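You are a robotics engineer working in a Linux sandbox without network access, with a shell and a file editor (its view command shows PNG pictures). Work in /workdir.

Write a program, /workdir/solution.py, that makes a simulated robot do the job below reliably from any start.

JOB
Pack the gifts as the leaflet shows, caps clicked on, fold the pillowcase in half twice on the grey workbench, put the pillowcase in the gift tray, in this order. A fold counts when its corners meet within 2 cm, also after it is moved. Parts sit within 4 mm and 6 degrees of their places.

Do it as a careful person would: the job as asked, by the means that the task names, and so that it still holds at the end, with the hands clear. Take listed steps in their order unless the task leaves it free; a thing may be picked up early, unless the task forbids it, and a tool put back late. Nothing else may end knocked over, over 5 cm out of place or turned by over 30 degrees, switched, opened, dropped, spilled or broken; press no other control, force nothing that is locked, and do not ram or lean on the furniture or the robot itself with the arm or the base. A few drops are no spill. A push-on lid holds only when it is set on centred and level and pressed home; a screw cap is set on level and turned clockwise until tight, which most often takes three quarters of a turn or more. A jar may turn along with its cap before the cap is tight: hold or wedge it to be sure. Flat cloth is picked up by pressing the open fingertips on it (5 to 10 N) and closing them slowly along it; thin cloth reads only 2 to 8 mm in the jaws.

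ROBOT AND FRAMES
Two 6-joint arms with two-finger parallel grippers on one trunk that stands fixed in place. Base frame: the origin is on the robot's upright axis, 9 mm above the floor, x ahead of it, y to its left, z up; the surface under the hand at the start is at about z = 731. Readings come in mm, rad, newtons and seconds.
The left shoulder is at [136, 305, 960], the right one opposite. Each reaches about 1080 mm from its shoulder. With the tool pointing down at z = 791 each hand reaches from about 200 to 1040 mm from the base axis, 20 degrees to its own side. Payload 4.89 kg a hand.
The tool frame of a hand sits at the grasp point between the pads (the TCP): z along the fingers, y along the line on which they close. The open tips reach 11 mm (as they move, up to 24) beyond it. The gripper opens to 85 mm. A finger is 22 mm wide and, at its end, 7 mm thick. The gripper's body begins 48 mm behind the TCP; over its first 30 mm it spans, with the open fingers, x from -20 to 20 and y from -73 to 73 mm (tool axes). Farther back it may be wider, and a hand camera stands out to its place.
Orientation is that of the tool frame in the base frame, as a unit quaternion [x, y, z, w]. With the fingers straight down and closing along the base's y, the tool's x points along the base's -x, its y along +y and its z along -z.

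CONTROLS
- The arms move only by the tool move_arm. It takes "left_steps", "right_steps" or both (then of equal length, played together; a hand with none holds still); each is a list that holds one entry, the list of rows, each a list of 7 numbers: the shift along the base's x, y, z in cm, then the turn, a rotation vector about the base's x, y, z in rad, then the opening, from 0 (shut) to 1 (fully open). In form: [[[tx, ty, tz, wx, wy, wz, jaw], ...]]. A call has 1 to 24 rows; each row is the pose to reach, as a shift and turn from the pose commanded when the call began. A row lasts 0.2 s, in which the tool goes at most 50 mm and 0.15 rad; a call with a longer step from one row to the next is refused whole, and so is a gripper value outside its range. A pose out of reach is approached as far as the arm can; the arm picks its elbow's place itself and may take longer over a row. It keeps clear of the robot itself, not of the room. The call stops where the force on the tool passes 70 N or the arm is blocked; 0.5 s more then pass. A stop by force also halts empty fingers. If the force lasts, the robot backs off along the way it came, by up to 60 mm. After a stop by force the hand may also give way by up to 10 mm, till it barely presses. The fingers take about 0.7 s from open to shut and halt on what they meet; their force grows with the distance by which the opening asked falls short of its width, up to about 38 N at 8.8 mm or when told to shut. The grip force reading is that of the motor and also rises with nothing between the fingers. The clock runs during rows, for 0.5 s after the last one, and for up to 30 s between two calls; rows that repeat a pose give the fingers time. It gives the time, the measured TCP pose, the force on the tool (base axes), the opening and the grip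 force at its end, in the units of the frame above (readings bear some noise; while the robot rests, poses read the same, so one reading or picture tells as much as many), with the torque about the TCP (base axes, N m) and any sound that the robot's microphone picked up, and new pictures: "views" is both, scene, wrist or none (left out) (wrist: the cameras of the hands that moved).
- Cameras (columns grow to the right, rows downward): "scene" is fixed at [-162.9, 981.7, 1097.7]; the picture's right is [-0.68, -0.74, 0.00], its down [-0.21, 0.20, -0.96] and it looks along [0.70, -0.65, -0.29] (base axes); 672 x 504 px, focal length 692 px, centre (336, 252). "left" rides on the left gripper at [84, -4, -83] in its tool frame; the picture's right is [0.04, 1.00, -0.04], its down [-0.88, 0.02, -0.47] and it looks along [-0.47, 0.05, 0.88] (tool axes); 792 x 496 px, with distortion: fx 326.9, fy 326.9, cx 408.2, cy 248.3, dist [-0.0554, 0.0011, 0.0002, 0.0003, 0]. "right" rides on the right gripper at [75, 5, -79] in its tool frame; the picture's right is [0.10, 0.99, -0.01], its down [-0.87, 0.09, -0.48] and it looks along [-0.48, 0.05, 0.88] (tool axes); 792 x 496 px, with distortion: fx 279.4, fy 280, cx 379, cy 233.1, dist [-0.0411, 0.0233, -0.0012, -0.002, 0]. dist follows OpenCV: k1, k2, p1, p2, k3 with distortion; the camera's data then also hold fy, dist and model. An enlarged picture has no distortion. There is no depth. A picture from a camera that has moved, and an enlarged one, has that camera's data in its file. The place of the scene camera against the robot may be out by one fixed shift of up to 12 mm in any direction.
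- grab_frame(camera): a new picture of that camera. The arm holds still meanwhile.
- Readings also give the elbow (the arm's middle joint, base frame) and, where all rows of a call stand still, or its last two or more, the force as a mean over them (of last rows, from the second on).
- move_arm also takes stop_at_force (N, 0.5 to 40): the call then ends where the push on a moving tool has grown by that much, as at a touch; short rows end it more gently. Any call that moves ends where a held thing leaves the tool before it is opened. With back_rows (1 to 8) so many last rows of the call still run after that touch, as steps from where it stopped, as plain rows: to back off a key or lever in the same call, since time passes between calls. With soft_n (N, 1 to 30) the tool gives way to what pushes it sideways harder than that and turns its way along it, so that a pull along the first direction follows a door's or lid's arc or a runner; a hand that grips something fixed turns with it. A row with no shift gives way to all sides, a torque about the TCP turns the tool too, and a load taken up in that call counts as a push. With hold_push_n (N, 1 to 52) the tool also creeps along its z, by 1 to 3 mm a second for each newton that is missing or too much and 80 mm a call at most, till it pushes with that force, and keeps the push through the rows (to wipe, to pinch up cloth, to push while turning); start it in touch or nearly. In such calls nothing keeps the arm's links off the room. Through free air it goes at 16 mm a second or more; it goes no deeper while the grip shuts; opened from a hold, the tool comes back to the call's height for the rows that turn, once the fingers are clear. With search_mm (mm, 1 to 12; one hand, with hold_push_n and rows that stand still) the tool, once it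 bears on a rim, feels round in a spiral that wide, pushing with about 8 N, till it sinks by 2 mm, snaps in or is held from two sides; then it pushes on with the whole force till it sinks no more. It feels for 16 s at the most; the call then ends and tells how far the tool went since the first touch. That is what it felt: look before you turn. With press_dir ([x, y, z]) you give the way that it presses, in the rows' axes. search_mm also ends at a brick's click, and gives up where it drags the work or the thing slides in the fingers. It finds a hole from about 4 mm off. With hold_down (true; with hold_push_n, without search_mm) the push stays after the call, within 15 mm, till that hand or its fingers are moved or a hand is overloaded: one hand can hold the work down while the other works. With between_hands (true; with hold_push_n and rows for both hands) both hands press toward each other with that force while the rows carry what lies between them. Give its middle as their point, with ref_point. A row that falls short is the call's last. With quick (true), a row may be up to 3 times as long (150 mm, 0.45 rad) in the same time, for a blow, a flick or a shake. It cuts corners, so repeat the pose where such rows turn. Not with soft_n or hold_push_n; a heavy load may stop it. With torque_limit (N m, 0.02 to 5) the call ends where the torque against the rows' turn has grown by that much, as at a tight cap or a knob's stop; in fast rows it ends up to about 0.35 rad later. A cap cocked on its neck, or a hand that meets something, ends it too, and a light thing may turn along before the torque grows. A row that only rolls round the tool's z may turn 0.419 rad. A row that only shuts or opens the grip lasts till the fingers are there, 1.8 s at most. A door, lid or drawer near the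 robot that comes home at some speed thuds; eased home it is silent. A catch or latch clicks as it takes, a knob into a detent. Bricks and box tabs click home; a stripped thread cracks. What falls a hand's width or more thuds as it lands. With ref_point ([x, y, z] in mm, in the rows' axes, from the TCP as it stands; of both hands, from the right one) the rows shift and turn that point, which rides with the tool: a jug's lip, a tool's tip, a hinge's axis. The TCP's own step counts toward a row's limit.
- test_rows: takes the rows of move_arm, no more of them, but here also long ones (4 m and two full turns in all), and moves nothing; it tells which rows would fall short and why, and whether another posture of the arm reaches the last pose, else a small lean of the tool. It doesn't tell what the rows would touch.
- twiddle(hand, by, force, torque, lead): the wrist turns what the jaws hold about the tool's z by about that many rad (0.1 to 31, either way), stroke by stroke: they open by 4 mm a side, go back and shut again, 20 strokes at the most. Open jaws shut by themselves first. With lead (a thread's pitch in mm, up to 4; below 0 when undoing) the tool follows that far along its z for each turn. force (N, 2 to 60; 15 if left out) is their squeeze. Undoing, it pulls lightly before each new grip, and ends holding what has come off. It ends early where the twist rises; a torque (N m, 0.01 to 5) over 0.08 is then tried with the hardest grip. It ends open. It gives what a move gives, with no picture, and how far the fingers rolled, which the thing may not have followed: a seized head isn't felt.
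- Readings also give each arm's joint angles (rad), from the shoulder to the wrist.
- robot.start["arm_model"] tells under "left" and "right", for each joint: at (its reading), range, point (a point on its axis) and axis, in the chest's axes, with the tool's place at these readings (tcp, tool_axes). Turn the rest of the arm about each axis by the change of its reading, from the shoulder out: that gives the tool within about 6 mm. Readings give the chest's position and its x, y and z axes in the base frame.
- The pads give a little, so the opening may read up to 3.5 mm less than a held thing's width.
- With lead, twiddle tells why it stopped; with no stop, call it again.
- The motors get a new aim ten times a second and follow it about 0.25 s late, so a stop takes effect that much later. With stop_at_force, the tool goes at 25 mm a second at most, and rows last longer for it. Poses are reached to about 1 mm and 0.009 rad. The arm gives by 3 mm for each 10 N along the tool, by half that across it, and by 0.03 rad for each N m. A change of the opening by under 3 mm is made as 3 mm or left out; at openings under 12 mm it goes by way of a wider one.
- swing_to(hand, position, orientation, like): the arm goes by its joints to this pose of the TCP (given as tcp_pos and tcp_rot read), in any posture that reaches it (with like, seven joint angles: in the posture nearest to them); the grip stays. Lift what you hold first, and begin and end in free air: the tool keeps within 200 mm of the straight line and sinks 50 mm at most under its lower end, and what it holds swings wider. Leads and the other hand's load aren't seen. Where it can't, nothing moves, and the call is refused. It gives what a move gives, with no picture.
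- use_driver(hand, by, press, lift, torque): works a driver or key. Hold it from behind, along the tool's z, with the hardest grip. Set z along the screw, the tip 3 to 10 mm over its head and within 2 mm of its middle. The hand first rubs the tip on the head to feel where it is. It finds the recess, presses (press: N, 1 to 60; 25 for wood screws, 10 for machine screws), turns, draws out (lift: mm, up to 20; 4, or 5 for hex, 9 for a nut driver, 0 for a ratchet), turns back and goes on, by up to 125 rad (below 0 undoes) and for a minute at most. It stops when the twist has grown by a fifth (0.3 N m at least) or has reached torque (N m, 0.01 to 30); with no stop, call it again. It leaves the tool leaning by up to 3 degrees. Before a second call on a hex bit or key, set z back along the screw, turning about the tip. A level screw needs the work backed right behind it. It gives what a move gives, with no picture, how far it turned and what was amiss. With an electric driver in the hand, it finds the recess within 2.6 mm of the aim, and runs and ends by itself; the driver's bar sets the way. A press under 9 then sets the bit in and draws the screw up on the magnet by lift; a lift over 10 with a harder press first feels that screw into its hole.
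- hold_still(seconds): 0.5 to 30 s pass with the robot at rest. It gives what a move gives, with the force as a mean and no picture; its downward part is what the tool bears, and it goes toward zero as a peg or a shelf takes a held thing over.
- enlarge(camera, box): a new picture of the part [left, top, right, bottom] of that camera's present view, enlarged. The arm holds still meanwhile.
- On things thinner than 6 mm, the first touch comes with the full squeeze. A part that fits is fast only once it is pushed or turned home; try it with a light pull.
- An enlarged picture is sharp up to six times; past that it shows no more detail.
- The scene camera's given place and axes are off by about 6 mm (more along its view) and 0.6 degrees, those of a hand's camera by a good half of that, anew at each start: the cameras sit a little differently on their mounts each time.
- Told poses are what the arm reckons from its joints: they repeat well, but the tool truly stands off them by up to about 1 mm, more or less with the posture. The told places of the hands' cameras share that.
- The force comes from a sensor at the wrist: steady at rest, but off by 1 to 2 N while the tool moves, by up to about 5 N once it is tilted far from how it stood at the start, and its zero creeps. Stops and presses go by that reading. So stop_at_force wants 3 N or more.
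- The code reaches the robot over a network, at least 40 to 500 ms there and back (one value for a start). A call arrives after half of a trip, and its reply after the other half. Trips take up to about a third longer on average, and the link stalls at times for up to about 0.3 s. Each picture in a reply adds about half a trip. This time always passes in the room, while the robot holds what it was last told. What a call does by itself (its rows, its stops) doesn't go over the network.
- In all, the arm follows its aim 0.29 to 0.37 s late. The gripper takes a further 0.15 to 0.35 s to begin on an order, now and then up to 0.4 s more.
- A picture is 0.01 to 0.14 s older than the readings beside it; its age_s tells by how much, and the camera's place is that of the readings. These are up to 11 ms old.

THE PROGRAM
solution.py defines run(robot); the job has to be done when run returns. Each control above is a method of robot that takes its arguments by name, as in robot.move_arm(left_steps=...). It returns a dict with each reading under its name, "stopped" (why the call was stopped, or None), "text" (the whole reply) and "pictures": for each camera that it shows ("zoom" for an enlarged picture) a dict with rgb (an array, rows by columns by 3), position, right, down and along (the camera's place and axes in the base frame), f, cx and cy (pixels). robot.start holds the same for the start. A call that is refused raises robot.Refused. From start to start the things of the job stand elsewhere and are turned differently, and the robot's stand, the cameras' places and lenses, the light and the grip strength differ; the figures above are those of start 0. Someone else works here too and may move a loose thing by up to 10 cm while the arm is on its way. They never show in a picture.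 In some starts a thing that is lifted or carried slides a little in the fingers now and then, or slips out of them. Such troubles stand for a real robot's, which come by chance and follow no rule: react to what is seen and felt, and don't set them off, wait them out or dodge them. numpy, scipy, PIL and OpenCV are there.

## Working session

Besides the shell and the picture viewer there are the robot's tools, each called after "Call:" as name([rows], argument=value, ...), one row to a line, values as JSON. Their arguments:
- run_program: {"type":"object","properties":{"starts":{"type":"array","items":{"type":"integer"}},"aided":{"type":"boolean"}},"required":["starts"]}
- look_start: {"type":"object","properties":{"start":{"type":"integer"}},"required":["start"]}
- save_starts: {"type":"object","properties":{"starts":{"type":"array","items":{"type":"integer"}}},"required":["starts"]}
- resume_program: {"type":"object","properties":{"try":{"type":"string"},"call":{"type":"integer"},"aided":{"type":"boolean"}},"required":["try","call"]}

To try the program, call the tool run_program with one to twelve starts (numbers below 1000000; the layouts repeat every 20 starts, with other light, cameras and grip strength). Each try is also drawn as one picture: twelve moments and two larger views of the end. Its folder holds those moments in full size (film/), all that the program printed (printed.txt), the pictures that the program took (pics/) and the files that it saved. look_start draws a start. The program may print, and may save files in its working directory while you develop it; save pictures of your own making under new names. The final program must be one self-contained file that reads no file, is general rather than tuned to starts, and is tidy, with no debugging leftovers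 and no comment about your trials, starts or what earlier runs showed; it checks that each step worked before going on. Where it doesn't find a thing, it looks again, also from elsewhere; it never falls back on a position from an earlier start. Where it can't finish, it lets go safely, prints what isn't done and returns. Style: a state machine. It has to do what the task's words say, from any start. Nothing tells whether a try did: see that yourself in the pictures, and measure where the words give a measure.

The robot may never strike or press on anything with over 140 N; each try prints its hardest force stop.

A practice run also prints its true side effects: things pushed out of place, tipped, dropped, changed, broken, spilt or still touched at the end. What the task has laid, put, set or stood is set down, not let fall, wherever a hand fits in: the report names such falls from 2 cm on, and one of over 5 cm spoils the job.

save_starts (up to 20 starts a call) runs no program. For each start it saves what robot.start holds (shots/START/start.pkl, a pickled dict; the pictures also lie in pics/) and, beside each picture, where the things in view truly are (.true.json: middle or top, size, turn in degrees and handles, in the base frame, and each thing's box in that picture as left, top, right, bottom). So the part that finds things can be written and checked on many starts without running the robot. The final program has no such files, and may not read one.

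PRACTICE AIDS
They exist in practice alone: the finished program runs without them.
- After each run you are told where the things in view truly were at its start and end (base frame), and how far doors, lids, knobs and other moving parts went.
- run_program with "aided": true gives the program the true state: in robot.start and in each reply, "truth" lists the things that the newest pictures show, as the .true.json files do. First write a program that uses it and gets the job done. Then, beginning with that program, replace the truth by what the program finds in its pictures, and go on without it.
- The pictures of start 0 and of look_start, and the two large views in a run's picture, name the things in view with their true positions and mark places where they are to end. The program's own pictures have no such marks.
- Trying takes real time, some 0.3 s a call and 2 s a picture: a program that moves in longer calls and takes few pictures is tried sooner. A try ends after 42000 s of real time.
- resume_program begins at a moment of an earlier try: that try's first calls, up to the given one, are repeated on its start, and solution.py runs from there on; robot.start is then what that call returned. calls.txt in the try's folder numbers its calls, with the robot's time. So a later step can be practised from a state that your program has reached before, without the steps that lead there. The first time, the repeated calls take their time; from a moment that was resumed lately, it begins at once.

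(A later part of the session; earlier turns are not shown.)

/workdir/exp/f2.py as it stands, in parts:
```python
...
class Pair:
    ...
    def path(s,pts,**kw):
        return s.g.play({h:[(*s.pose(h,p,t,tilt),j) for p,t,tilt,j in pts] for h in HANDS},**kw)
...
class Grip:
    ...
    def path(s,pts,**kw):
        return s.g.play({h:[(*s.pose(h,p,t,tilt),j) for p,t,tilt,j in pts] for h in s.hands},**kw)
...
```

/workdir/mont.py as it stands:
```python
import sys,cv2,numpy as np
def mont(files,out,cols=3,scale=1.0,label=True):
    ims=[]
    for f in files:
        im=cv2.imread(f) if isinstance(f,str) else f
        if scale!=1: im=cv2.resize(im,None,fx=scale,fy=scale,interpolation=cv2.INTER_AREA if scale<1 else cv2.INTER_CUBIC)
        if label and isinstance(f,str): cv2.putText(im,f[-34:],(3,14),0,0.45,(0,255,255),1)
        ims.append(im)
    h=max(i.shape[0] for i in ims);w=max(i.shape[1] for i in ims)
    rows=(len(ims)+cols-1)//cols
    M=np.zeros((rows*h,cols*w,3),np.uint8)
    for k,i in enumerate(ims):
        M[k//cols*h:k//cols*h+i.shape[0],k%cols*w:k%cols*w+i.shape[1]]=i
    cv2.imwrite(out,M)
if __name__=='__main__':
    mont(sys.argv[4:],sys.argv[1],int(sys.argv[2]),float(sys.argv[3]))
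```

Call:
run_program(starts=[16,17,18,1028,1068,1088,0,9], aided=true)

```text
start 16: the program ran to its end; ended at 101 s after 36 calls; force stops 0; side effects: none; picture: runs/023_start16/film.png
truly, at the start (base frame, mm): pillow mist bottle middle [500.0, 292.0, 807.0], turned 131.0 degrees; sleep balm jar middle [496.0, 410.0, 771.0], turned -48.0 degrees; lavender oil bottle middle [802.0, 256.0, 764.0], turned 86.0 degrees; white spray cap middle [669.0, 210.0, 761.0], turned -8.0 degrees; balm lid middle [579.0, 331.0, 765.0], turned -3.0 degrees; pillowcase middle [607.0, -11.0, 750.0], its own corners [[432.0, 180.0, 750.0], [378.0, -117.0, 750.0], [774.0, -194.0, 751.0], [828.0, 102.0, 750.0]], 100% lying open; grey workbench top [773.0, -71.0, 749.0], turned -100.0 degrees; gift tray top [486.0, -361.0, 753.0], turned -100.0 degrees; small gift board middle [621.0, 310.0, 753.0], turned -92.0 degrees; gift tray middle [524.0, -367.0, 768.0], turned -100.0 degrees
truly, at the end (base frame, mm): pillow mist bottle middle [500.0, 292.0, 807.0], turned 131.0 degrees; sleep balm jar middle [496.0, 410.0, 771.0], turned -48.0 degrees; lavender oil bottle middle [802.0, 256.0, 764.0], turned 86.0 degrees; white spray cap middle [669.0, 210.0, 761.0], turned -8.0 degrees; balm lid middle [579.0, 331.0, 765.0], turned -3.0 degrees; pillowcase middle [493.0, -352.0, 761.0], its own corners [[593.0, -312.0, 757.0], [598.0, -315.0, 755.0], [601.0, -318.0, 754.0], [592.0, -317.0, 759.0]], 25% lying open; grey workbench top [773.0, -71.0, 749.0], turned -100.0 degrees; gift tray top [487.0, -361.0, 753.0], turned -100.0 degrees; gift tray middle [524.0, -367.0, 768.0], turned -100.0 degrees; small gift board middle [621.0, 310.0, 753.0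], turned -92.0 degrees; gift set leaflet middle [923.0, -253.0, 876.0], turned -88.0 degrees

start 17: the program ran to its end; ended at 94 s after 36 calls; force stops 0; side effects: none; picture: runs/023_start17/film.png
truly, at the start (base frame, mm): pillow mist bottle middle [664.0, 523.0, 754.0], turned 122.0 degrees; sleep balm jar middle [415.0, 399.0, 766.0], turned 150.0 degrees; lavender oil bottle middle [636.0, 381.0, 776.0], turned 119.0 degrees; white spray cap middle [501.0, 461.0, 758.0], turned 21.0 degrees; balm lid middle [451.0, 310.0, 751.0], turned -104.0 degrees; pillowcase middle [603.0, 79.0, 735.0], its own corners [[378.0, 207.0, 736.0], [419.0, -92.0, 736.0], [818.0, -43.0, 737.0], [778.0, 256.0, 736.0]], 100% lying open; grey workbench top [780.0, 75.0, 735.0], turned -82.0 degrees; gift tray top [594.0, -291.0, 739.0], turned -82.0 degrees; small gift board middle [494.0, 405.0, 739.0], turned -60.0 degrees; gift tray middle [635.0, -285.0, 755.0], turned -82.0 degrees; gift set leaflet middle [1017.0, -106.0, 862.0], turned -73.0 degrees
truly, at the end (base frame, mm): pillow mist bottle middle [664.0, 523.0, 754.0], turned 122.0 degrees; sleep balm jar middle [415.0, 399.0, 766.0], turned 150.0 degrees; lavender oil bottle middle [636.0, 381.0, 776.0], turned 119.0 degrees; white spray cap middle [501.0, 461.0, 758.0], turned 21.0 degrees; balm lid middle [451.0, 310.0, 751.0], turned -104.0 degrees; pillowcase middle [602.0, -281.0, 752.0], its own corners [[686.0, -224.0, 740.0], [680.0, -242.0, 741.0], [639.0, -173.0, 740.0], [690.0, -226.0, 746.0]], 26% lying open; grey workbench top [780.0, 75.0, 735.0], turned -82.0 degrees; gift tray top [594.0, -291.0, 739.0], turned -82.0 degrees; gift tray middle [635.0, -285.0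, 755.0], turned -82.0 degrees; small gift board middle [494.0, 405.0, 739.0], turned -60.0 degrees

start 18: the program ran to its end; ended at 98 s after 36 calls; force stops 0; side effects: none; picture: runs/023_start18/film.png
truly, at the start (base frame, mm): pillow mist bottle middle [389.0, 251.0, 801.0], turned 31.0 degrees; sleep balm jar middle [364.0, 327.0, 769.0], turned -123.0 degrees; lavender oil bottle middle [548.0, 390.0, 788.0], turned -179.0 degrees; white spray cap middle [478.0, 266.0, 760.0], turned -170.0 degrees; balm lid middle [634.0, 281.0, 753.0], turned -6.0 degrees; pillowcase middle [545.0, 12.0, 737.0], its own corners [[338.0, 168.0, 737.0], [340.0, -134.0, 737.0], [743.0, -136.0, 739.0], [741.0, 165.0, 737.0]], 100% lying open; grey workbench top [720.0, -15.0, 737.0], turned -89.0 degrees; gift tray top [487.0, -354.0, 741.0], turned -89.0 degrees; small gift board middle [504.0, 322.0, 740.0], turned -82.0 degrees; gift tray middle [530.0, -353.0, 758.0], turned -89.0 degrees; gift set leaflet middle [911.0, -74.0, 878.0], turned -71.0 degrees
truly, at the end (base frame, mm): pillow mist bottle middle [389.0, 251.0, 801.0], turned 31.0 degrees; sleep balm jar middle [364.0, 327.0, 769.0], turned -123.0 degrees; lavender oil bottle middle [548.0, 390.0, 788.0], turned -179.0 degrees; white spray cap middle [478.0, 266.0, 760.0], turned -170.0 degrees; balm lid middle [634.0, 281.0, 753.0], turned -6.0 degrees; pillowcase middle [518.0, -359.0, 756.0], its own corners [[575.0, -289.0, 742.0], [584.0, -321.0, 746.0], [597.0, -318.0, 742.0], [602.0, -314.0, 743.0]], 19% lying open; grey workbench top [720.0, -15.0, 737.0], turned -89.0 degrees; gift tray top [487.0, -354.0, 741.0], turned -89.0 degrees; gift tray middle [530.0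, -353.0, 758.0], turned -89.0 degrees; small gift board middle [504.0, 322.0, 740.0], turned -82.0 degrees

start 1028: the program ran to its end; ended at 94 s after 36 calls; force stops 0; side effects: none; picture: runs/023_start1028/film.png
truly, at the start (base frame, mm): pillow mist bottle middle [598.0, 461.0, 810.0], turned 132.0 degrees; sleep balm jar middle [416.0, 514.0, 777.0], turned -55.0 degrees; lavender oil bottle middle [451.0, 429.0, 798.0], turned -88.0 degrees; white spray cap middle [553.0, 418.0, 772.0], turned -125.0 degrees; balm lid middle [656.0, 378.0, 766.0], turned 75.0 degrees; pillowcase middle [612.0, 130.0, 750.0], its own corners [[399.0, 278.0, 750.0], [412.0, -23.0, 750.0], [815.0, -11.0, 752.0], [802.0, 290.0, 750.0]], 100% lying open; grey workbench top [787.0, 110.0, 750.0], turned -87.0 degrees; gift tray top [570.0, -237.0, 753.0], turned -87.0 degrees; small gift board middle [560.0, 448.0, 754.0], turned -95.0 degrees; gift tray middle [610.0, -235.0, 769.0], turned -87.0 degrees
truly, at the end (base frame, mm): pillow mist bottle middle [598.0, 461.0, 810.0], turned 132.0 degrees; sleep balm jar middle [416.0, 514.0, 777.0], turned -55.0 degrees; lavender oil bottle middle [451.0, 429.0, 798.0], turned -88.0 degrees; white spray cap middle [553.0, 418.0, 772.0], turned -125.0 degrees; balm lid middle [656.0, 378.0, 766.0], turned 75.0 degrees; pillowcase middle [582.0, -227.0, 762.0], its own corners [[658.0, -150.0, 756.0], [666.0, -152.0, 754.0], [665.0, -183.0, 754.0], [662.0, -161.0, 759.0]], 24% lying open; grey workbench top [787.0, 110.0, 750.0], turned -87.0 degrees; gift tray top [570.0, -237.0, 753.0], turned -87.0 degrees; gift tray middle [610.0, -235.0, 769.0], turned -87.0 degrees; small gift board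 middle [560.0, 448.0, 754.0], turned -95.0 degrees

start 1068: the program ran to its end; ended at 89 s after 36 calls; force stops 0; side effects: none; picture: runs/023_start1068/film.png
truly, at the start (base frame, mm): pillow mist bottle middle [598.0, 461.0, 810.0], turned 132.0 degrees; sleep balm jar middle [416.0, 514.0, 777.0], turned -55.0 degrees; lavender oil bottle middle [451.0, 429.0, 798.0], turned -88.0 degrees; white spray cap middle [553.0, 418.0, 772.0], turned -125.0 degrees; balm lid middle [656.0, 378.0, 766.0], turned 75.0 degrees; pillowcase middle [612.0, 130.0, 750.0], its own corners [[399.0, 278.0, 750.0], [412.0, -23.0, 750.0], [815.0, -11.0, 752.0], [802.0, 290.0, 750.0]], 100% lying open; grey workbench top [787.0, 110.0, 750.0], turned -87.0 degrees; gift tray top [570.0, -237.0, 753.0], turned -87.0 degrees; small gift board middle [560.0, 448.0, 754.0], turned -95.0 degrees; gift tray middle [610.0, -235.0, 769.0], turned -87.0 degrees
truly, at the end (base frame, mm): pillow mist bottle middle [598.0, 461.0, 810.0], turned 132.0 degrees; sleep balm jar middle [416.0, 514.0, 777.0], turned -55.0 degrees; lavender oil bottle middle [451.0, 429.0, 798.0], turned -88.0 degrees; white spray cap middle [553.0, 418.0, 772.0], turned -125.0 degrees; balm lid middle [656.0, 378.0, 766.0], turned 75.0 degrees; pillowcase middle [583.0, -228.0, 767.0], its own corners [[668.0, -168.0, 754.0], [666.0, -192.0, 754.0], [658.0, -195.0, 754.0], [668.0, -175.0, 756.0]], 21% lying open; grey workbench top [787.0, 110.0, 750.0], turned -87.0 degrees; gift tray top [570.0, -237.0, 753.0], turned -87.0 degrees; gift tray middle [610.0, -235.0, 769.0], turned -87.0 degrees; small gift board middle [560.0, 448.0, 754.0], turned -95.0 degrees

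start 1088: the program ran to its end; ended at 93 s after 36 calls; force stops 0; side effects: none; picture: runs/023_start1088/film.png
truly, at the start (base frame, mm): pillow mist bottle middle [598.0, 461.0, 810.0], turned 132.0 degrees; sleep balm jar middle [416.0, 514.0, 777.0], turned -55.0 degrees; lavender oil bottle middle [451.0, 429.0, 798.0], turned -88.0 degrees; white spray cap middle [553.0, 418.0, 772.0], turned -125.0 degrees; balm lid middle [656.0, 378.0, 766.0], turned 75.0 degrees; pillowcase middle [612.0, 130.0, 750.0], its own corners [[399.0, 278.0, 750.0], [412.0, -23.0, 750.0], [815.0, -11.0, 752.0], [802.0, 290.0, 750.0]], 100% lying open; grey workbench top [787.0, 110.0, 750.0], turned -87.0 degrees; gift tray top [570.0, -237.0, 753.0], turned -87.0 degrees; small gift board middle [560.0, 448.0, 754.0], turned -95.0 degrees; gift tray middle [610.0, -235.0, 769.0], turned -87.0 degrees; gift set leaflet middle [1027.0, -101.0, 891.0], turned -85.0 degrees
truly, at the end (base frame, mm): pillow mist bottle middle [598.0, 461.0, 810.0], turned 132.0 degrees; sleep balm jar middle [416.0, 514.0, 777.0], turned -55.0 degrees; lavender oil bottle middle [451.0, 429.0, 798.0], turned -88.0 degrees; white spray cap middle [553.0, 418.0, 772.0], turned -125.0 degrees; balm lid middle [656.0, 378.0, 766.0], turned 75.0 degrees; pillowcase middle [582.0, -218.0, 764.0], its own corners [[648.0, -156.0, 754.0], [662.0, -167.0, 757.0], [666.0, -173.0, 754.0], [656.0, -164.0, 760.0]], 21% lying open; grey workbench top [787.0, 110.0, 750.0], turned -87.0 degrees; gift tray top [570.0, -237.0, 753.0], turned -87.0 degrees; gift tray middle [610.0, -235.0, 769.0], turned -87.0 degrees; small gift board middle [560.0, 448.0, 754.0], turned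 -95.0 degrees

start 0: the program ran to its end; ended at 95 s after 36 calls; force stops 0; side effects: none; picture: runs/023_start0/film.png
truly, at the start (base frame, mm): pillow mist bottle middle [692.0, 629.0, 791.0], turned -49.0 degrees; sleep balm jar middle [500.0, 507.0, 761.0], turned 4.0 degrees; lavender oil bottle middle [606.0, 560.0, 779.0], turned 139.0 degrees; white spray cap middle [718.0, 522.0, 753.0], turned -111.0 degrees; balm lid middle [599.0, 443.0, 747.0], turned 126.0 degrees; pillowcase middle [688.0, 191.0, 731.0], its own corners [[452.0, 298.0, 732.0], [520.0, 4.0, 732.0], [914.0, 90.0, 733.0], [846.0, 383.0, 732.0]], 100% lying open; grey workbench top [865.0, 203.0, 731.0], turned -76.0 degrees; gift tray top [715.0, -178.0, 735.0], turned -76.0 degrees; small gift board middle [616.0, 522.0, 735.0], turned -65.0 degrees
truly, at the end (base frame, mm): pillow mist bottle middle [692.0, 629.0, 791.0], turned -49.0 degrees; sleep balm jar middle [500.0, 507.0, 761.0], turned 4.0 degrees; lavender oil bottle middle [606.0, 560.0, 779.0], turned 139.0 degrees; white spray cap middle [718.0, 522.0, 753.0], turned -111.0 degrees; balm lid middle [599.0, 443.0, 747.0], turned 126.0 degrees; pillowcase middle [720.0, -164.0, 748.0], its own corners [[801.0, -99.0, 736.0], [789.0, -102.0, 736.0], [802.0, -142.0, 737.0], [805.0, -105.0, 741.0]], 19% lying open; grey workbench top [865.0, 203.0, 731.0], turned -76.0 degrees; gift tray top [715.0, -178.0, 735.0], turned -76.0 degrees; gift tray middle [753.0, -168.0, 751.0], turned -76.0 degrees; small gift board middle [616.0, 522.0, 735.0], turned -65.0 degrees

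start 9: the program ran to its end; ended at 93 s after 36 calls; force stops 0; side effects: none; picture: runs/023_start9/film.png
truly, at the start (base frame, mm): pillow mist bottle middle [771.0, 96.0, 799.0], turned 62.0 degrees; sleep balm jar middle [652.0, 238.0, 776.0], turned 154.0 degrees; lavender oil bottle middle [814.0, 312.0, 760.0], turned 167.0 degrees; white spray cap middle [843.0, 134.0, 767.0], turned 100.0 degrees; balm lid middle [687.0, 149.0, 760.0], turned 57.0 degrees; pillowcase middle [689.0, -140.0, 745.0], its own corners [[530.0, 64.0, 745.0], [453.0, -227.0, 745.0], [841.0, -335.0, 746.0], [918.0, -44.0, 745.0]], 100% lying open; grey workbench top [850.0, -212.0, 744.0], turned -104.0 degrees; gift tray top [538.0, -478.0, 748.0], turned -104.0 degrees; gift tray middle [578.0, -488.0, 765.0], turned -104.0 degrees; small gift board middle [749.0, 192.0, 748.0], turned -104.0 degrees
truly, at the end (base frame, mm): pillow mist bottle middle [771.0, 96.0, 799.0], turned 62.0 degrees; sleep balm jar middle [652.0, 238.0, 776.0], turned 154.0 degrees; lavender oil bottle middle [814.0, 312.0, 760.0], turned 167.0 degrees; white spray cap middle [843.0, 134.0, 767.0], turned 100.0 degrees; balm lid middle [687.0, 149.0, 760.0], turned 57.0 degrees; pillowcase middle [555.0, -464.0, 762.0], its own corners [[657.0, -427.0, 751.0], [658.0, -429.0, 749.0], [660.0, -436.0, 749.0], [653.0, -435.0, 756.0]], 24% lying open; grey workbench top [850.0, -212.0, 744.0], turned -104.0 degrees; gift tray top [538.0, -478.0, 748.0], turned -104.0 degrees; gift tray middle [579.0, -488.0, 765.0], turned -104.0 degrees
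```

```bash
cd /workdir; for d in $(ls -d runs/023* | sort -V); do echo $d; grep CL $d/log.txt | sed -E 's/ open [0-9.]+//; s/ d03 [0-9]+ d12 [0-9]+//' | cut -c4-150 ; done; python3 - <<'EOF'
import glob,sys,cv2; sys.path.insert(0,'.')
from mont import *
fs=[]
for s in (16,17,1028,1068,0):
    f=sorted(glob.glob(f'runs/023_start{s}/pics/*.png')); fs+= [cv2.imread(x)[:496,:672] if 'zoom' in x else cv2.imread(x)[:,60:732] for x in f[-4:]]
mont(fs,'v/a.jpg',4,.55)
EOF
```

```text
runs/023_start0
((14, 4, 23, 152, -2), (85, 25, 20))
f2 L 5 D 8 [4.3, 3.1] (-119 -2 1) (-119 -12 1) (-98 -3 1) (-104 1 4) top 51 max 22
pinch 11.3 (-32 4 1) (-33 -7 1) (-11 2 1) (-19 4 4) top 53 max 23
hang 10.9 (-12 2 -29) (-7 -8 -32) (-5 -1 -14) (-20 2 -6) top 36 max 30
down (-31 2 3) (-32 -11 1) (-11 -4 3) (-19 3 10) top 47 max 21
tray (-46 1 1) (-46 -11 1) (-4 -8 2) (-40 3 6) top 37 max 43
runs/023_start9
((14, 4, 23, 152, -2), (75, 40, 15))
f2 L -5 D 7 [4.2, 3.0] (-118 3 2) (-113 8 1) (-105 11 1) (-108 1 8) top 38 max 14
pinch 6.5 (-31 -4 3) (-30 -1 2) (-25 2 1) (-20 -8 6) top 40 max 12
hang 6.5 (-18 -4 -24) (-14 -4 -29) (-12 0 -29) (-14 -8 -11) top 30 max 19
down (-29 -6 4) (-30 -5 2) (-29 -3 1) (-18 -10 7) top 42 max 14
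tray (-59 -6 3) (-57 -5 1) (-51 -1 1) (-50 -8 8) top 35 max 10
runs/023_start16
((14, 4, 23, 152, -2), (75, 25, 15))
f2 L 1 D 13 [7.2, 3.5] (-120 -3 4) (-115 5 2) (-111 9 1) (-110 -1 8) top 34 max 15
pinch 8.0 (-31 -6 4) (-29 1 3) (-26 5 1) (-17 -5 6) top 41 max 14
hang 7.5 (-21 -5 -25) (-15 0 -28) (-13 5 -27) (-14 -6 -12) top 28 max 18
down (-30 -7 3) (-28 0 2) (-26 4 1) (-17 -5 5) top 40 max 13
tray (-47 0 4) (-45 6 2) (-43 9 1) (-42 0 6) top 31 max 10
runs/023_start17
((14, 4, 23, 152, 1), (75, 40, 15))
f2 L -5 D -9 [12.9, 3.7] (-137 -10 1) (-121 -11 1) (-112 -1 1) (-123 -7 7) top 37 max 26
pinch 13.9 (-32 -1 1) (-16 -6 1) (-7 4 1) (-23 -1 5) top 39 max 26
hang 12.9 (-11 0 -24) (-5 -3 -17) (-22 51 -187) (-12 -1 -12) top 31 max 182
down (-28 -6 1) (-17 -13 1) (-91 -44 1) (-18 -3 4) top 44 max 84
tray (-34 -5 1) (-17 -13 2) (-91 -44 1) (-32 -1 7) top 47 max 80
runs/023_start18
((14, 2, 30, 165, 0), (85, 25, 20))
f2 L -3 D -8 [4.3, 5.1] (-149 -23 0) (-119 -15 0) (-106 -4 0) (-119 -10 3) top 36 max 47
pinch 10.9 (-47 -4 5) (-22 -2 0) (-12 5 0) (-20 2 3) top 38 max 36
hang 7.4 (-10 -1 -49) (-3 3 -27) (-4 20 -19) (-9 2 -18) top 29 max 37
down (-45 -20 7) (-20 -12 7) (-19 -1 1) (-19 -1 7) top 46 max 32
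tray (-54 -23 1) (-22 -14 5) (-25 -1 1) (-28 4 2) top 45 max 36
runs/023_start1028
((14, 4, 23, 152, -2), (65, 25, 15))
f2 L 3 D 9 [7.6, 3.2] (-120 -4 3) (-116 5 0) (-109 10 0) (-106 -1 7) top 32 max 18
pinch 8.0 (-32 -8 3) (-29 1 3) (-26 7 0) (-17 -6 5) top 34 max 16
hang 7.6 (-21 -7 -24) (-20 0 -25) (-14 9 -25) (-15 -6 -10) top 25 max 21
down (-31 -9 3) (-30 0 1) (0 -5 1) (-19 -7 5) top 36 max 30
tray (-58 -9 3) (-55 -1 1) (-24 -4 1) (-47 -6 6) top 34 max 33
runs/023_start1068
((14, 4, 23, 152, 1), (75, 25, 15))
f2 L -4 D -10 [11.2, 6.7] (-138 -10 1) (-117 -9 1) (-109 0 0) (-126 -9 5) top 35 max 30
pinch 8.3 (-31 -1 0) (-13 -1 1) (-11 3 0) (-20 -4 3) top 37 max 20
hang 7.0 (-20 -1 -25) (-9 -4 -15) (-7 1 -13) (-13 -6 -15) top 31 max 17
down (-27 -4 1) (-15 -8 2) (-11 -10 2) (-19 -5 4) top 42 max 17
tray (-44 0 1) (-20 -3 1) (-18 -11 1) (-37 0 3) top 39 max 28
runs/023_start1088
((14, 2, 30, 165, 0), (75, 40, 15))
f2 L -16 D -12 [3.9, 3.9] (-132 -22 0) (-114 -7 0) (-101 4 0) (-122 -18 5) top 30 max 40
pinch 7.6 (-31 -11 0) (-16 1 1) (-8 12 0) (-20 -7 5) top 42 max 32
hang 7.6 (-17 -10 -27) (-9 2 -13) (-4 13 -9) (-15 -9 -12) top 37 max 31
down (-28 -16 1) (-16 -2 4) (-11 1 3) (-19 -8 5) top 49 max 24
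tray (-57 -19 1) (-46 -6 4) (-39 -2 1) (-49 -12 7) top 36 max 24
```

View /workdir/v/a.jpg

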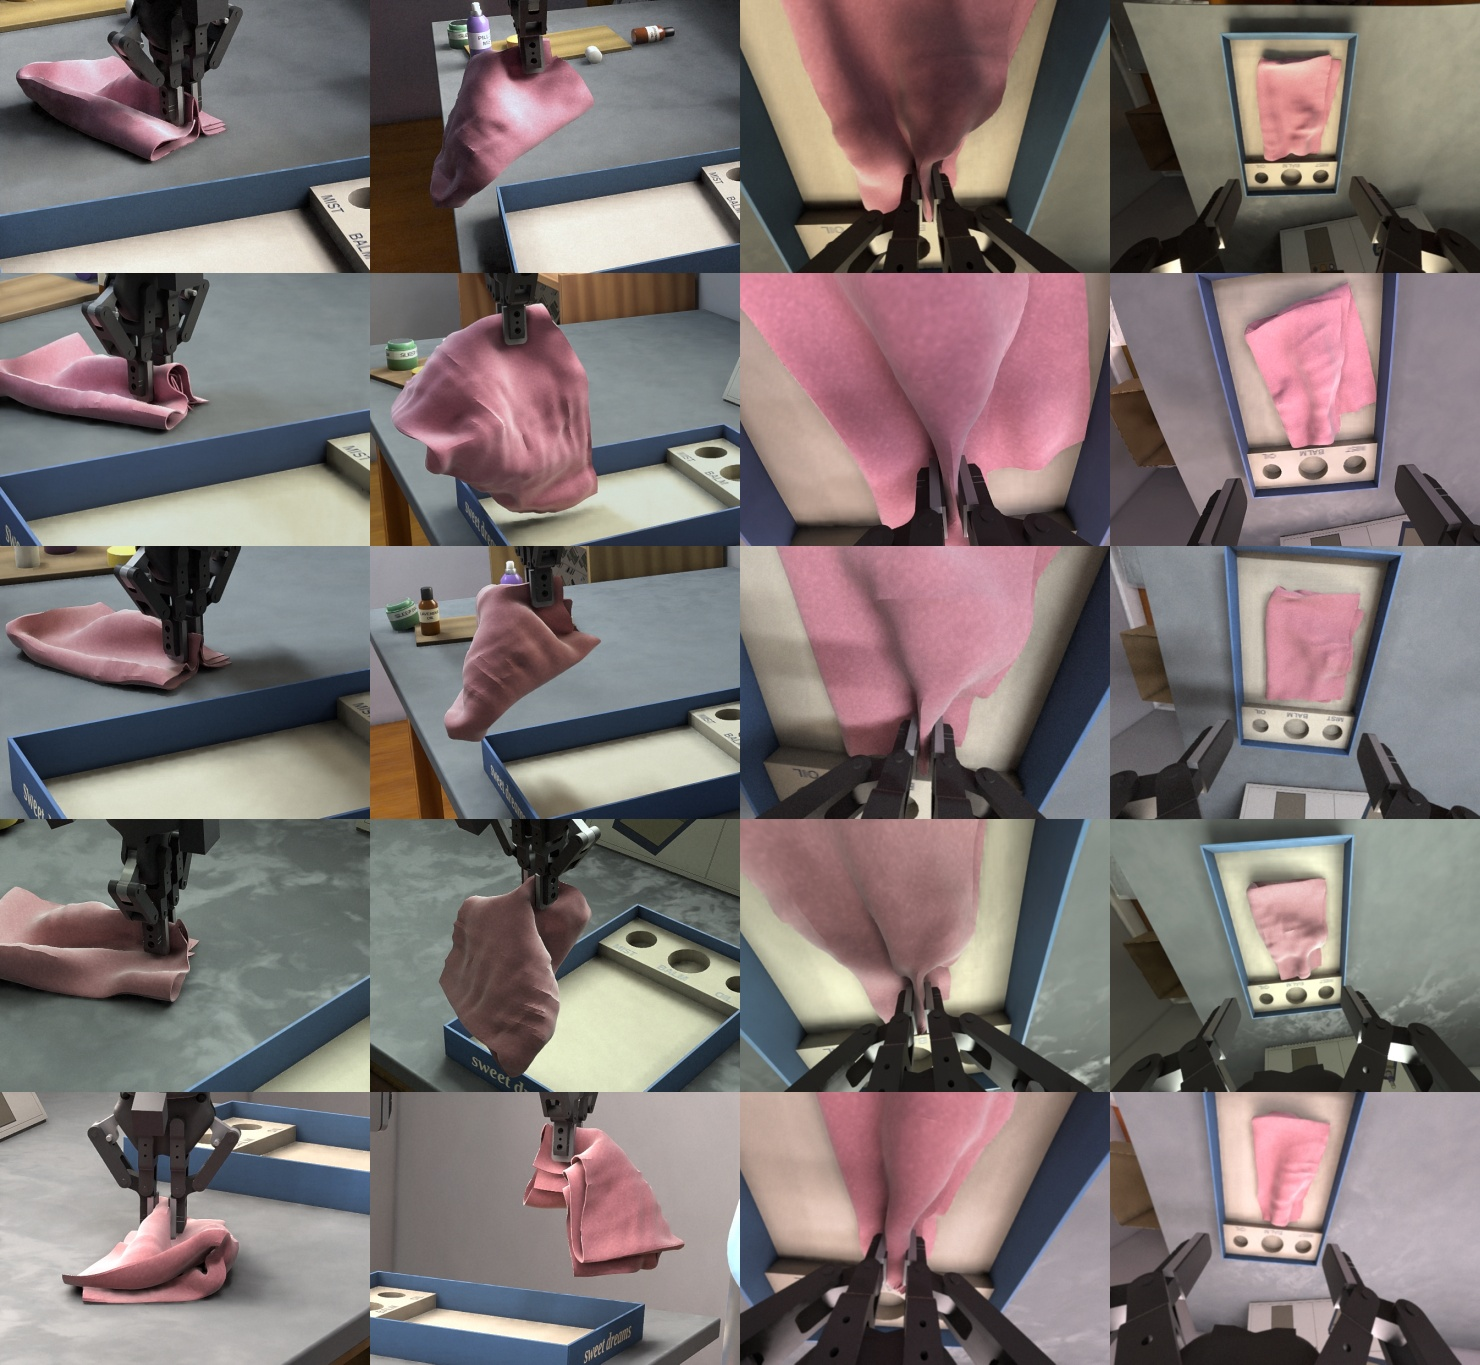

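```bash
cd /workdir && ls && ls src dev && wc -l src/* dev/* && cat src/a_core.py
```

```text
dev
exp
last.sh
mont.py
pics
runs
shots
solution.py
src
start0
v
dev:
h_base.py
h_c2.py
h_c3.py
h_c4.py
h_cloth.py
h_folds.py
h_key.py
mkkey.py
plan_dbg.py
plan_test.py

src:
a_core.py
d_cloth.py
  257 src/a_core.py
  136 src/d_cloth.py
   36 dev/h_base.py
   38 dev/h_c2.py
   47 dev/h_c3.py
   21 dev/h_c4.py
   37 dev/h_cloth.py
   26 dev/h_folds.py
    3 dev/h_key.py
    7 dev/mkkey.py
   22 dev/plan_dbg.py
   17 dev/plan_test.py
  647 total
"""Packs a gift tray, folds a pillowcase twice and lays it in the tray.

Lengths are in mm, angles in rad and forces in N; places are in the robot's base frame.
"""
import itertools
from collections import namedtuple

import cv2
import numpy as np
from scipy import ndimage
from scipy.optimize import least_squares
from scipy.spatial.transform import Rotation

HANDS = ("left", "right")
UP = np.array([0.0, 0.0, 1.0])
FULL_OPEN = 85.0
TIP = 24.0                  # how far the shut fingertips reach beyond the TCP
ROW_SHIFT, ROW_TURN, CALL_ROWS = 46.0, 0.14, 24


class Trouble(Exception):
    """A step did not work."""


class Slipped(Trouble):
    """What was held has left the fingers."""


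# ---------------------------------------------------------------- geometry

def unit(v):
    return np.asarray(v, float) / np.linalg.norm(v)


def heading(angle):
    """The level unit vector at this angle from the base's x axis."""
    return np.array([np.cos(angle), np.sin(angle), 0.0])


def bearing(v):
    return float(np.arctan2(v[1], v[0]))


def wrap(angle):
    return (angle + np.pi) % (2 * np.pi) - np.pi


def at_height(point, z):
    return np.array([point[0], point[1], z], float)


def level_distance(a, b):
    return float(np.hypot(a[0] - b[0], a[1] - b[1]))


def pointing_down(yaw, pitch=0.0):
    """Fingers down, the hand camera looking along `yaw`; `pitch` swings the fingertips that way."""
    return Rotation.from_euler("ZY", [yaw, np.pi - pitch])


def tip_reach(opening):
    """How far the fingertips reach beyond the TCP at this opening."""
    link = 57.15
    return TIP - link + np.sqrt(link ** 2 - (opening / 2 - 6) ** 2)


def capsule_gap(first, second):
    """The least distance between two sets of capsules, each (starts, ends, radii)."""
    (a0, a1, ra), (b0, b1, rb) = first, second
    points = (a0[:, None] + np.linspace(0, 1, 12)[:, None] * (a1 - a0)[:, None])[:, :, None]
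    along = b1 - b0
    share = np.clip(((points - b0) * along).sum(-1) / np.maximum((along ** 2).sum(-1), 1e-9), 0, 1)
    distance = np.linalg.norm(points - b0 - share[..., None] * along, axis=-1)
    return float((distance.min(1) - ra[:, None] - rb).min())


def capsules(items):
    return tuple(np.array(column, float) for column in zip(*items))


# ---------------------------------------------------------------- arms

Posture = namedtuple("Posture", "spare roll links")
Step = namedtuple("Step", "pos rot jaw")


class Arm:
    """Elbow-up inverse kinematics, to tell beforehand what can be reached and how near the arms come."""

    def __init__(self, model, chest):
        points, axes = np.array(model["point"]) + chest, np.array(model["axis"])
        normal = axes[1]

        def in_plane(v):
            return np.linalg.norm(v - (v @ normal) * normal)

        self.base = points[0]
        self.offsets = [(points[k] - points[0]) @ normal for k in (1, 3, 5)]
        self.upper, self.fore = in_plane(points[3] - points[1]), in_plane(points[4] - points[3])
        self.wrist = abs((points[6] - points[5]) @ axes[5])
        self.hand = abs((np.array(model["tcp"]) + chest - points[5]) @ axes[6])
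        self.roll_limit = model["range"][6][1]

    def posture(self, pos, rot):
        """The posture for a TCP pose, with the reach that it leaves spare; None if there is none."""
        x, y, z = rot.as_matrix().T
        wrist = pos - self.hand * z
        radius = level_distance(wrist, self.base)
        if radius < abs(self.offsets[2]) + 60:
            return None
        swing = bearing(wrist - self.base) - np.arcsin(self.offsets[2] / radius)
        out, normal = heading(swing), heading(swing + np.pi / 2)
        if abs(z @ normal) > 0.96:
            return None
        last = unit(np.cross(z, normal))
        knuckle = wrist - self.wrist * last
        far, high = (knuckle - self.base) @ out, (knuckle - self.base)[2]
        span = np.hypot(far, high)
        roll = np.arctan2(np.cross(-last, x) @ z, -last @ x)
        spare = min(self.upper + self.fore - span, far - 140, 300 * (self.roll_limit - abs(roll)))
        if spare < 0:
            return None
        rise = np.arctan2(high, far) + np.arccos((span ** 2 + self.upper ** 2 - self.fore ** 2) / (2 * span * self.upper))
        elbow = self.base + self.upper * (np.cos(rise) * out + np.sin(rise) * UP)
        upper, fore, tool = (offset * normal for offset in self.offsets)
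        side = unit(tool)
        links = [(self.base + upper, elbow + upper, 62), (elbow + upper + side * 10, elbow + fore, 62),
                 (elbow + fore, knuckle - tool + fore, 45), (knuckle - tool + fore - side * 15, knuckle + side * 15, 45),
                 (knuckle, wrist, 42), (wrist - z * 15, wrist + z * 150, 42),
                 (pos - z * 55 - y * 45, pos - z * 55 + y * 45, 25), (pos - z * 110 + x * 30, pos - z * 90 + x * 88, 25)]
        return Posture(spare, roll, capsules(links))


def between(start, end, count):
    """`count` even steps from one pose to another, all with the opening of the latter."""
    turn = (end.rot * start.rot.inv()).as_rotvec()
    return [Step(start.pos + (end.pos - start.pos) * s, Rotation.from_rotvec(turn * s) * start.rot, end.jaw)
            for s in np.arange(1, count + 1) / count]


class Rig:
    """The robot's controls, in terms of absolute poses."""

    def __init__(self, robot):
        self.robot = robot
        self.reading = robot.start
        chest = np.array(robot.start["chest position"])
        self.arms = {hand: Arm(robot.start["arm_model"][hand], chest) for hand in HANDS}
        self.aim = {hand: self.measured(hand)._replace(jaw=min(self.opening(hand), FULL_OPEN)) for hand in HANDS}
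        self.unsure = set()         # hands whose commanded pose has been moved by a touch

    def measured(self, hand):
        return Step(np.array(self.reading[hand + "_tcp_pos"]), Rotation.from_quat(self.reading[hand + "_tcp_rot"]),
                    self.opening(hand))

    def opening(self, hand):
        return self.reading[hand + "_opening"]

    def force(self, hand):
        return np.array(self.reading[hand + "_contact_force"])

    def margin(self, poses):
        """The least of the spare reach and of the gap between the arms at these poses."""
        postures = [self.arms[hand].posture(pose[0], pose[1]) for hand, pose in poses.items()]
        if any(posture is None for posture in postures):
            return -100.0
        gaps = [capsule_gap(a.links, b.links) - 5 for a, b in itertools.combinations(postures, 2)]
        return min([posture.spare for posture in postures] + gaps)

    def rows(self, paths, stride):
        """Splits the waypoints of the hands into rows that are played together."""
        rows = {hand: [] for hand in paths}
        last = {hand: self.aim[hand] for hand in paths}
        for goals in zip(*paths.values()):
            goals = dict(zip(paths, goals))
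            count = max(max(np.linalg.norm(goal.pos - last[hand].pos) / stride,
                            (goal.rot * last[hand].rot.inv()).magnitude() / ROW_TURN) for hand, goal in goals.items())
            for hand in paths:
                rows[hand] += between(last[hand], goals[hand], max(1, int(np.ceil(count))))
            last = goals
        return rows

    def play(self, paths, stride=ROW_SHIFT, **options):
        """Moves the hands through their waypoints; tells whether a touch that was asked for ended the move."""
        rows = self.rows(paths, stride)
        feeling = "stop_at_force" in options or "search_mm" in options
        for first in range(0, len(next(iter(rows.values()))), CALL_ROWS):
            part = {hand: steps[first:first + CALL_ROWS] for hand, steps in rows.items()}
            arguments = {hand + "_steps": [[self.row(hand, step) for step in steps]] for hand, steps in part.items()}
            try:
                self.reading = self.robot.move_arm(**arguments, **options)
            except self.robot.Refused as refusal:
                raise Trouble(f"a move was refused ({refusal})") from refusal
            stopped = self.reading["stopped"]
            for hand, steps in part.items():
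                self.note_aim(hand, steps[-1], bool(stopped) or "hold_push_n" in options or "soft_n" in options)
            if stopped and "left the tool" in stopped:
                raise Slipped("what was held slipped out of the fingers")
            if stopped and ("blocked" in stopped or not feeling):
                raise Trouble(stopped)
            if stopped:
                return True
        return False

    def row(self, hand, step):
        start = self.aim[hand]
        return [*((step.pos - start.pos) / 10).tolist(), *(step.rot * start.rot.inv()).as_rotvec().tolist(),
                float(np.clip(step.jaw / FULL_OPEN, 0, 1))]

    def note_aim(self, hand, step, touched):
        """After a touch the commanded pose is only known again once the hand stands free."""
        if touched or hand in self.unsure:
            step = self.measured(hand)._replace(jaw=step.jaw)
            if touched or np.linalg.norm(self.force(hand)) > 3:
                self.unsure.add(hand)
            else:
                self.unsure.discard(hand)
        self.aim[hand] = step

    def move(self, hand, pos=None, rot=None, jaw=None, **options):
        """A straight move of one hand; what is left out stays as it is."""
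        goal = Step(*(now if new is None else new for now, new in zip(self.aim[hand], (pos, rot, jaw))))
        return self.play({hand: [goal]}, **options)

    def shift(self, hands, by, jaw=None, **options):
        paths = {hand: [Step(self.aim[hand].pos + by, self.aim[hand].rot, self.aim[hand].jaw if jaw is None else jaw)]
                 for hand in hands}
        return self.play(paths, **options)

    def sweep(self, hand, start, goal, count=8):
        """Waypoints from one pose to another that turn the way round that the wrist's range allows."""
        def yaw_and_lean(rot):
            z = rot.apply(UP)
            lean = np.cross(-UP, z)
            lean *= np.arccos(np.clip(-z[2], -1, 1)) / max(np.linalg.norm(lean), 1e-9)
            return bearing((Rotation.from_rotvec(-lean) * rot).apply([-1, 0, 0])), lean

        arm = self.arms[hand]
        (yaw, lean), (end_yaw, end_lean) = yaw_and_lean(start.rot), yaw_and_lean(goal.rot)
        turn = wrap(end_yaw - yaw)
        before, after = arm.posture(start.pos, start.rot), arm.posture(goal.pos, goal.rot)
        if before and after:
            needed = before.roll - after.roll + wrap(bearing(goal.pos - arm.base) - bearing(start.pos - arm.base))
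            turn = needed + wrap(turn - needed)
        return [Step(start.pos + (goal.pos - start.pos) * s,
                     Rotation.from_rotvec(lean + (end_lean - lean) * s) * pointing_down(yaw + turn * s), goal.jaw)
                for s in np.arange(1, count + 1) / count]

    def travel(self, goals, height, stride=ROW_SHIFT):
        """Takes the hands to their goals, crossing over at `height` at least."""
        paths = {}
        for hand, goal in goals.items():
            start = self.aim[hand]
            risen = start._replace(pos=at_height(start.pos, max(start.pos[2], height)))
            above = goal._replace(pos=at_height(goal.pos, max(goal.pos[2], height)))
            paths[hand] = [risen, *self.sweep(hand, risen, above, 4), goal]
        self.play(paths, stride)
```

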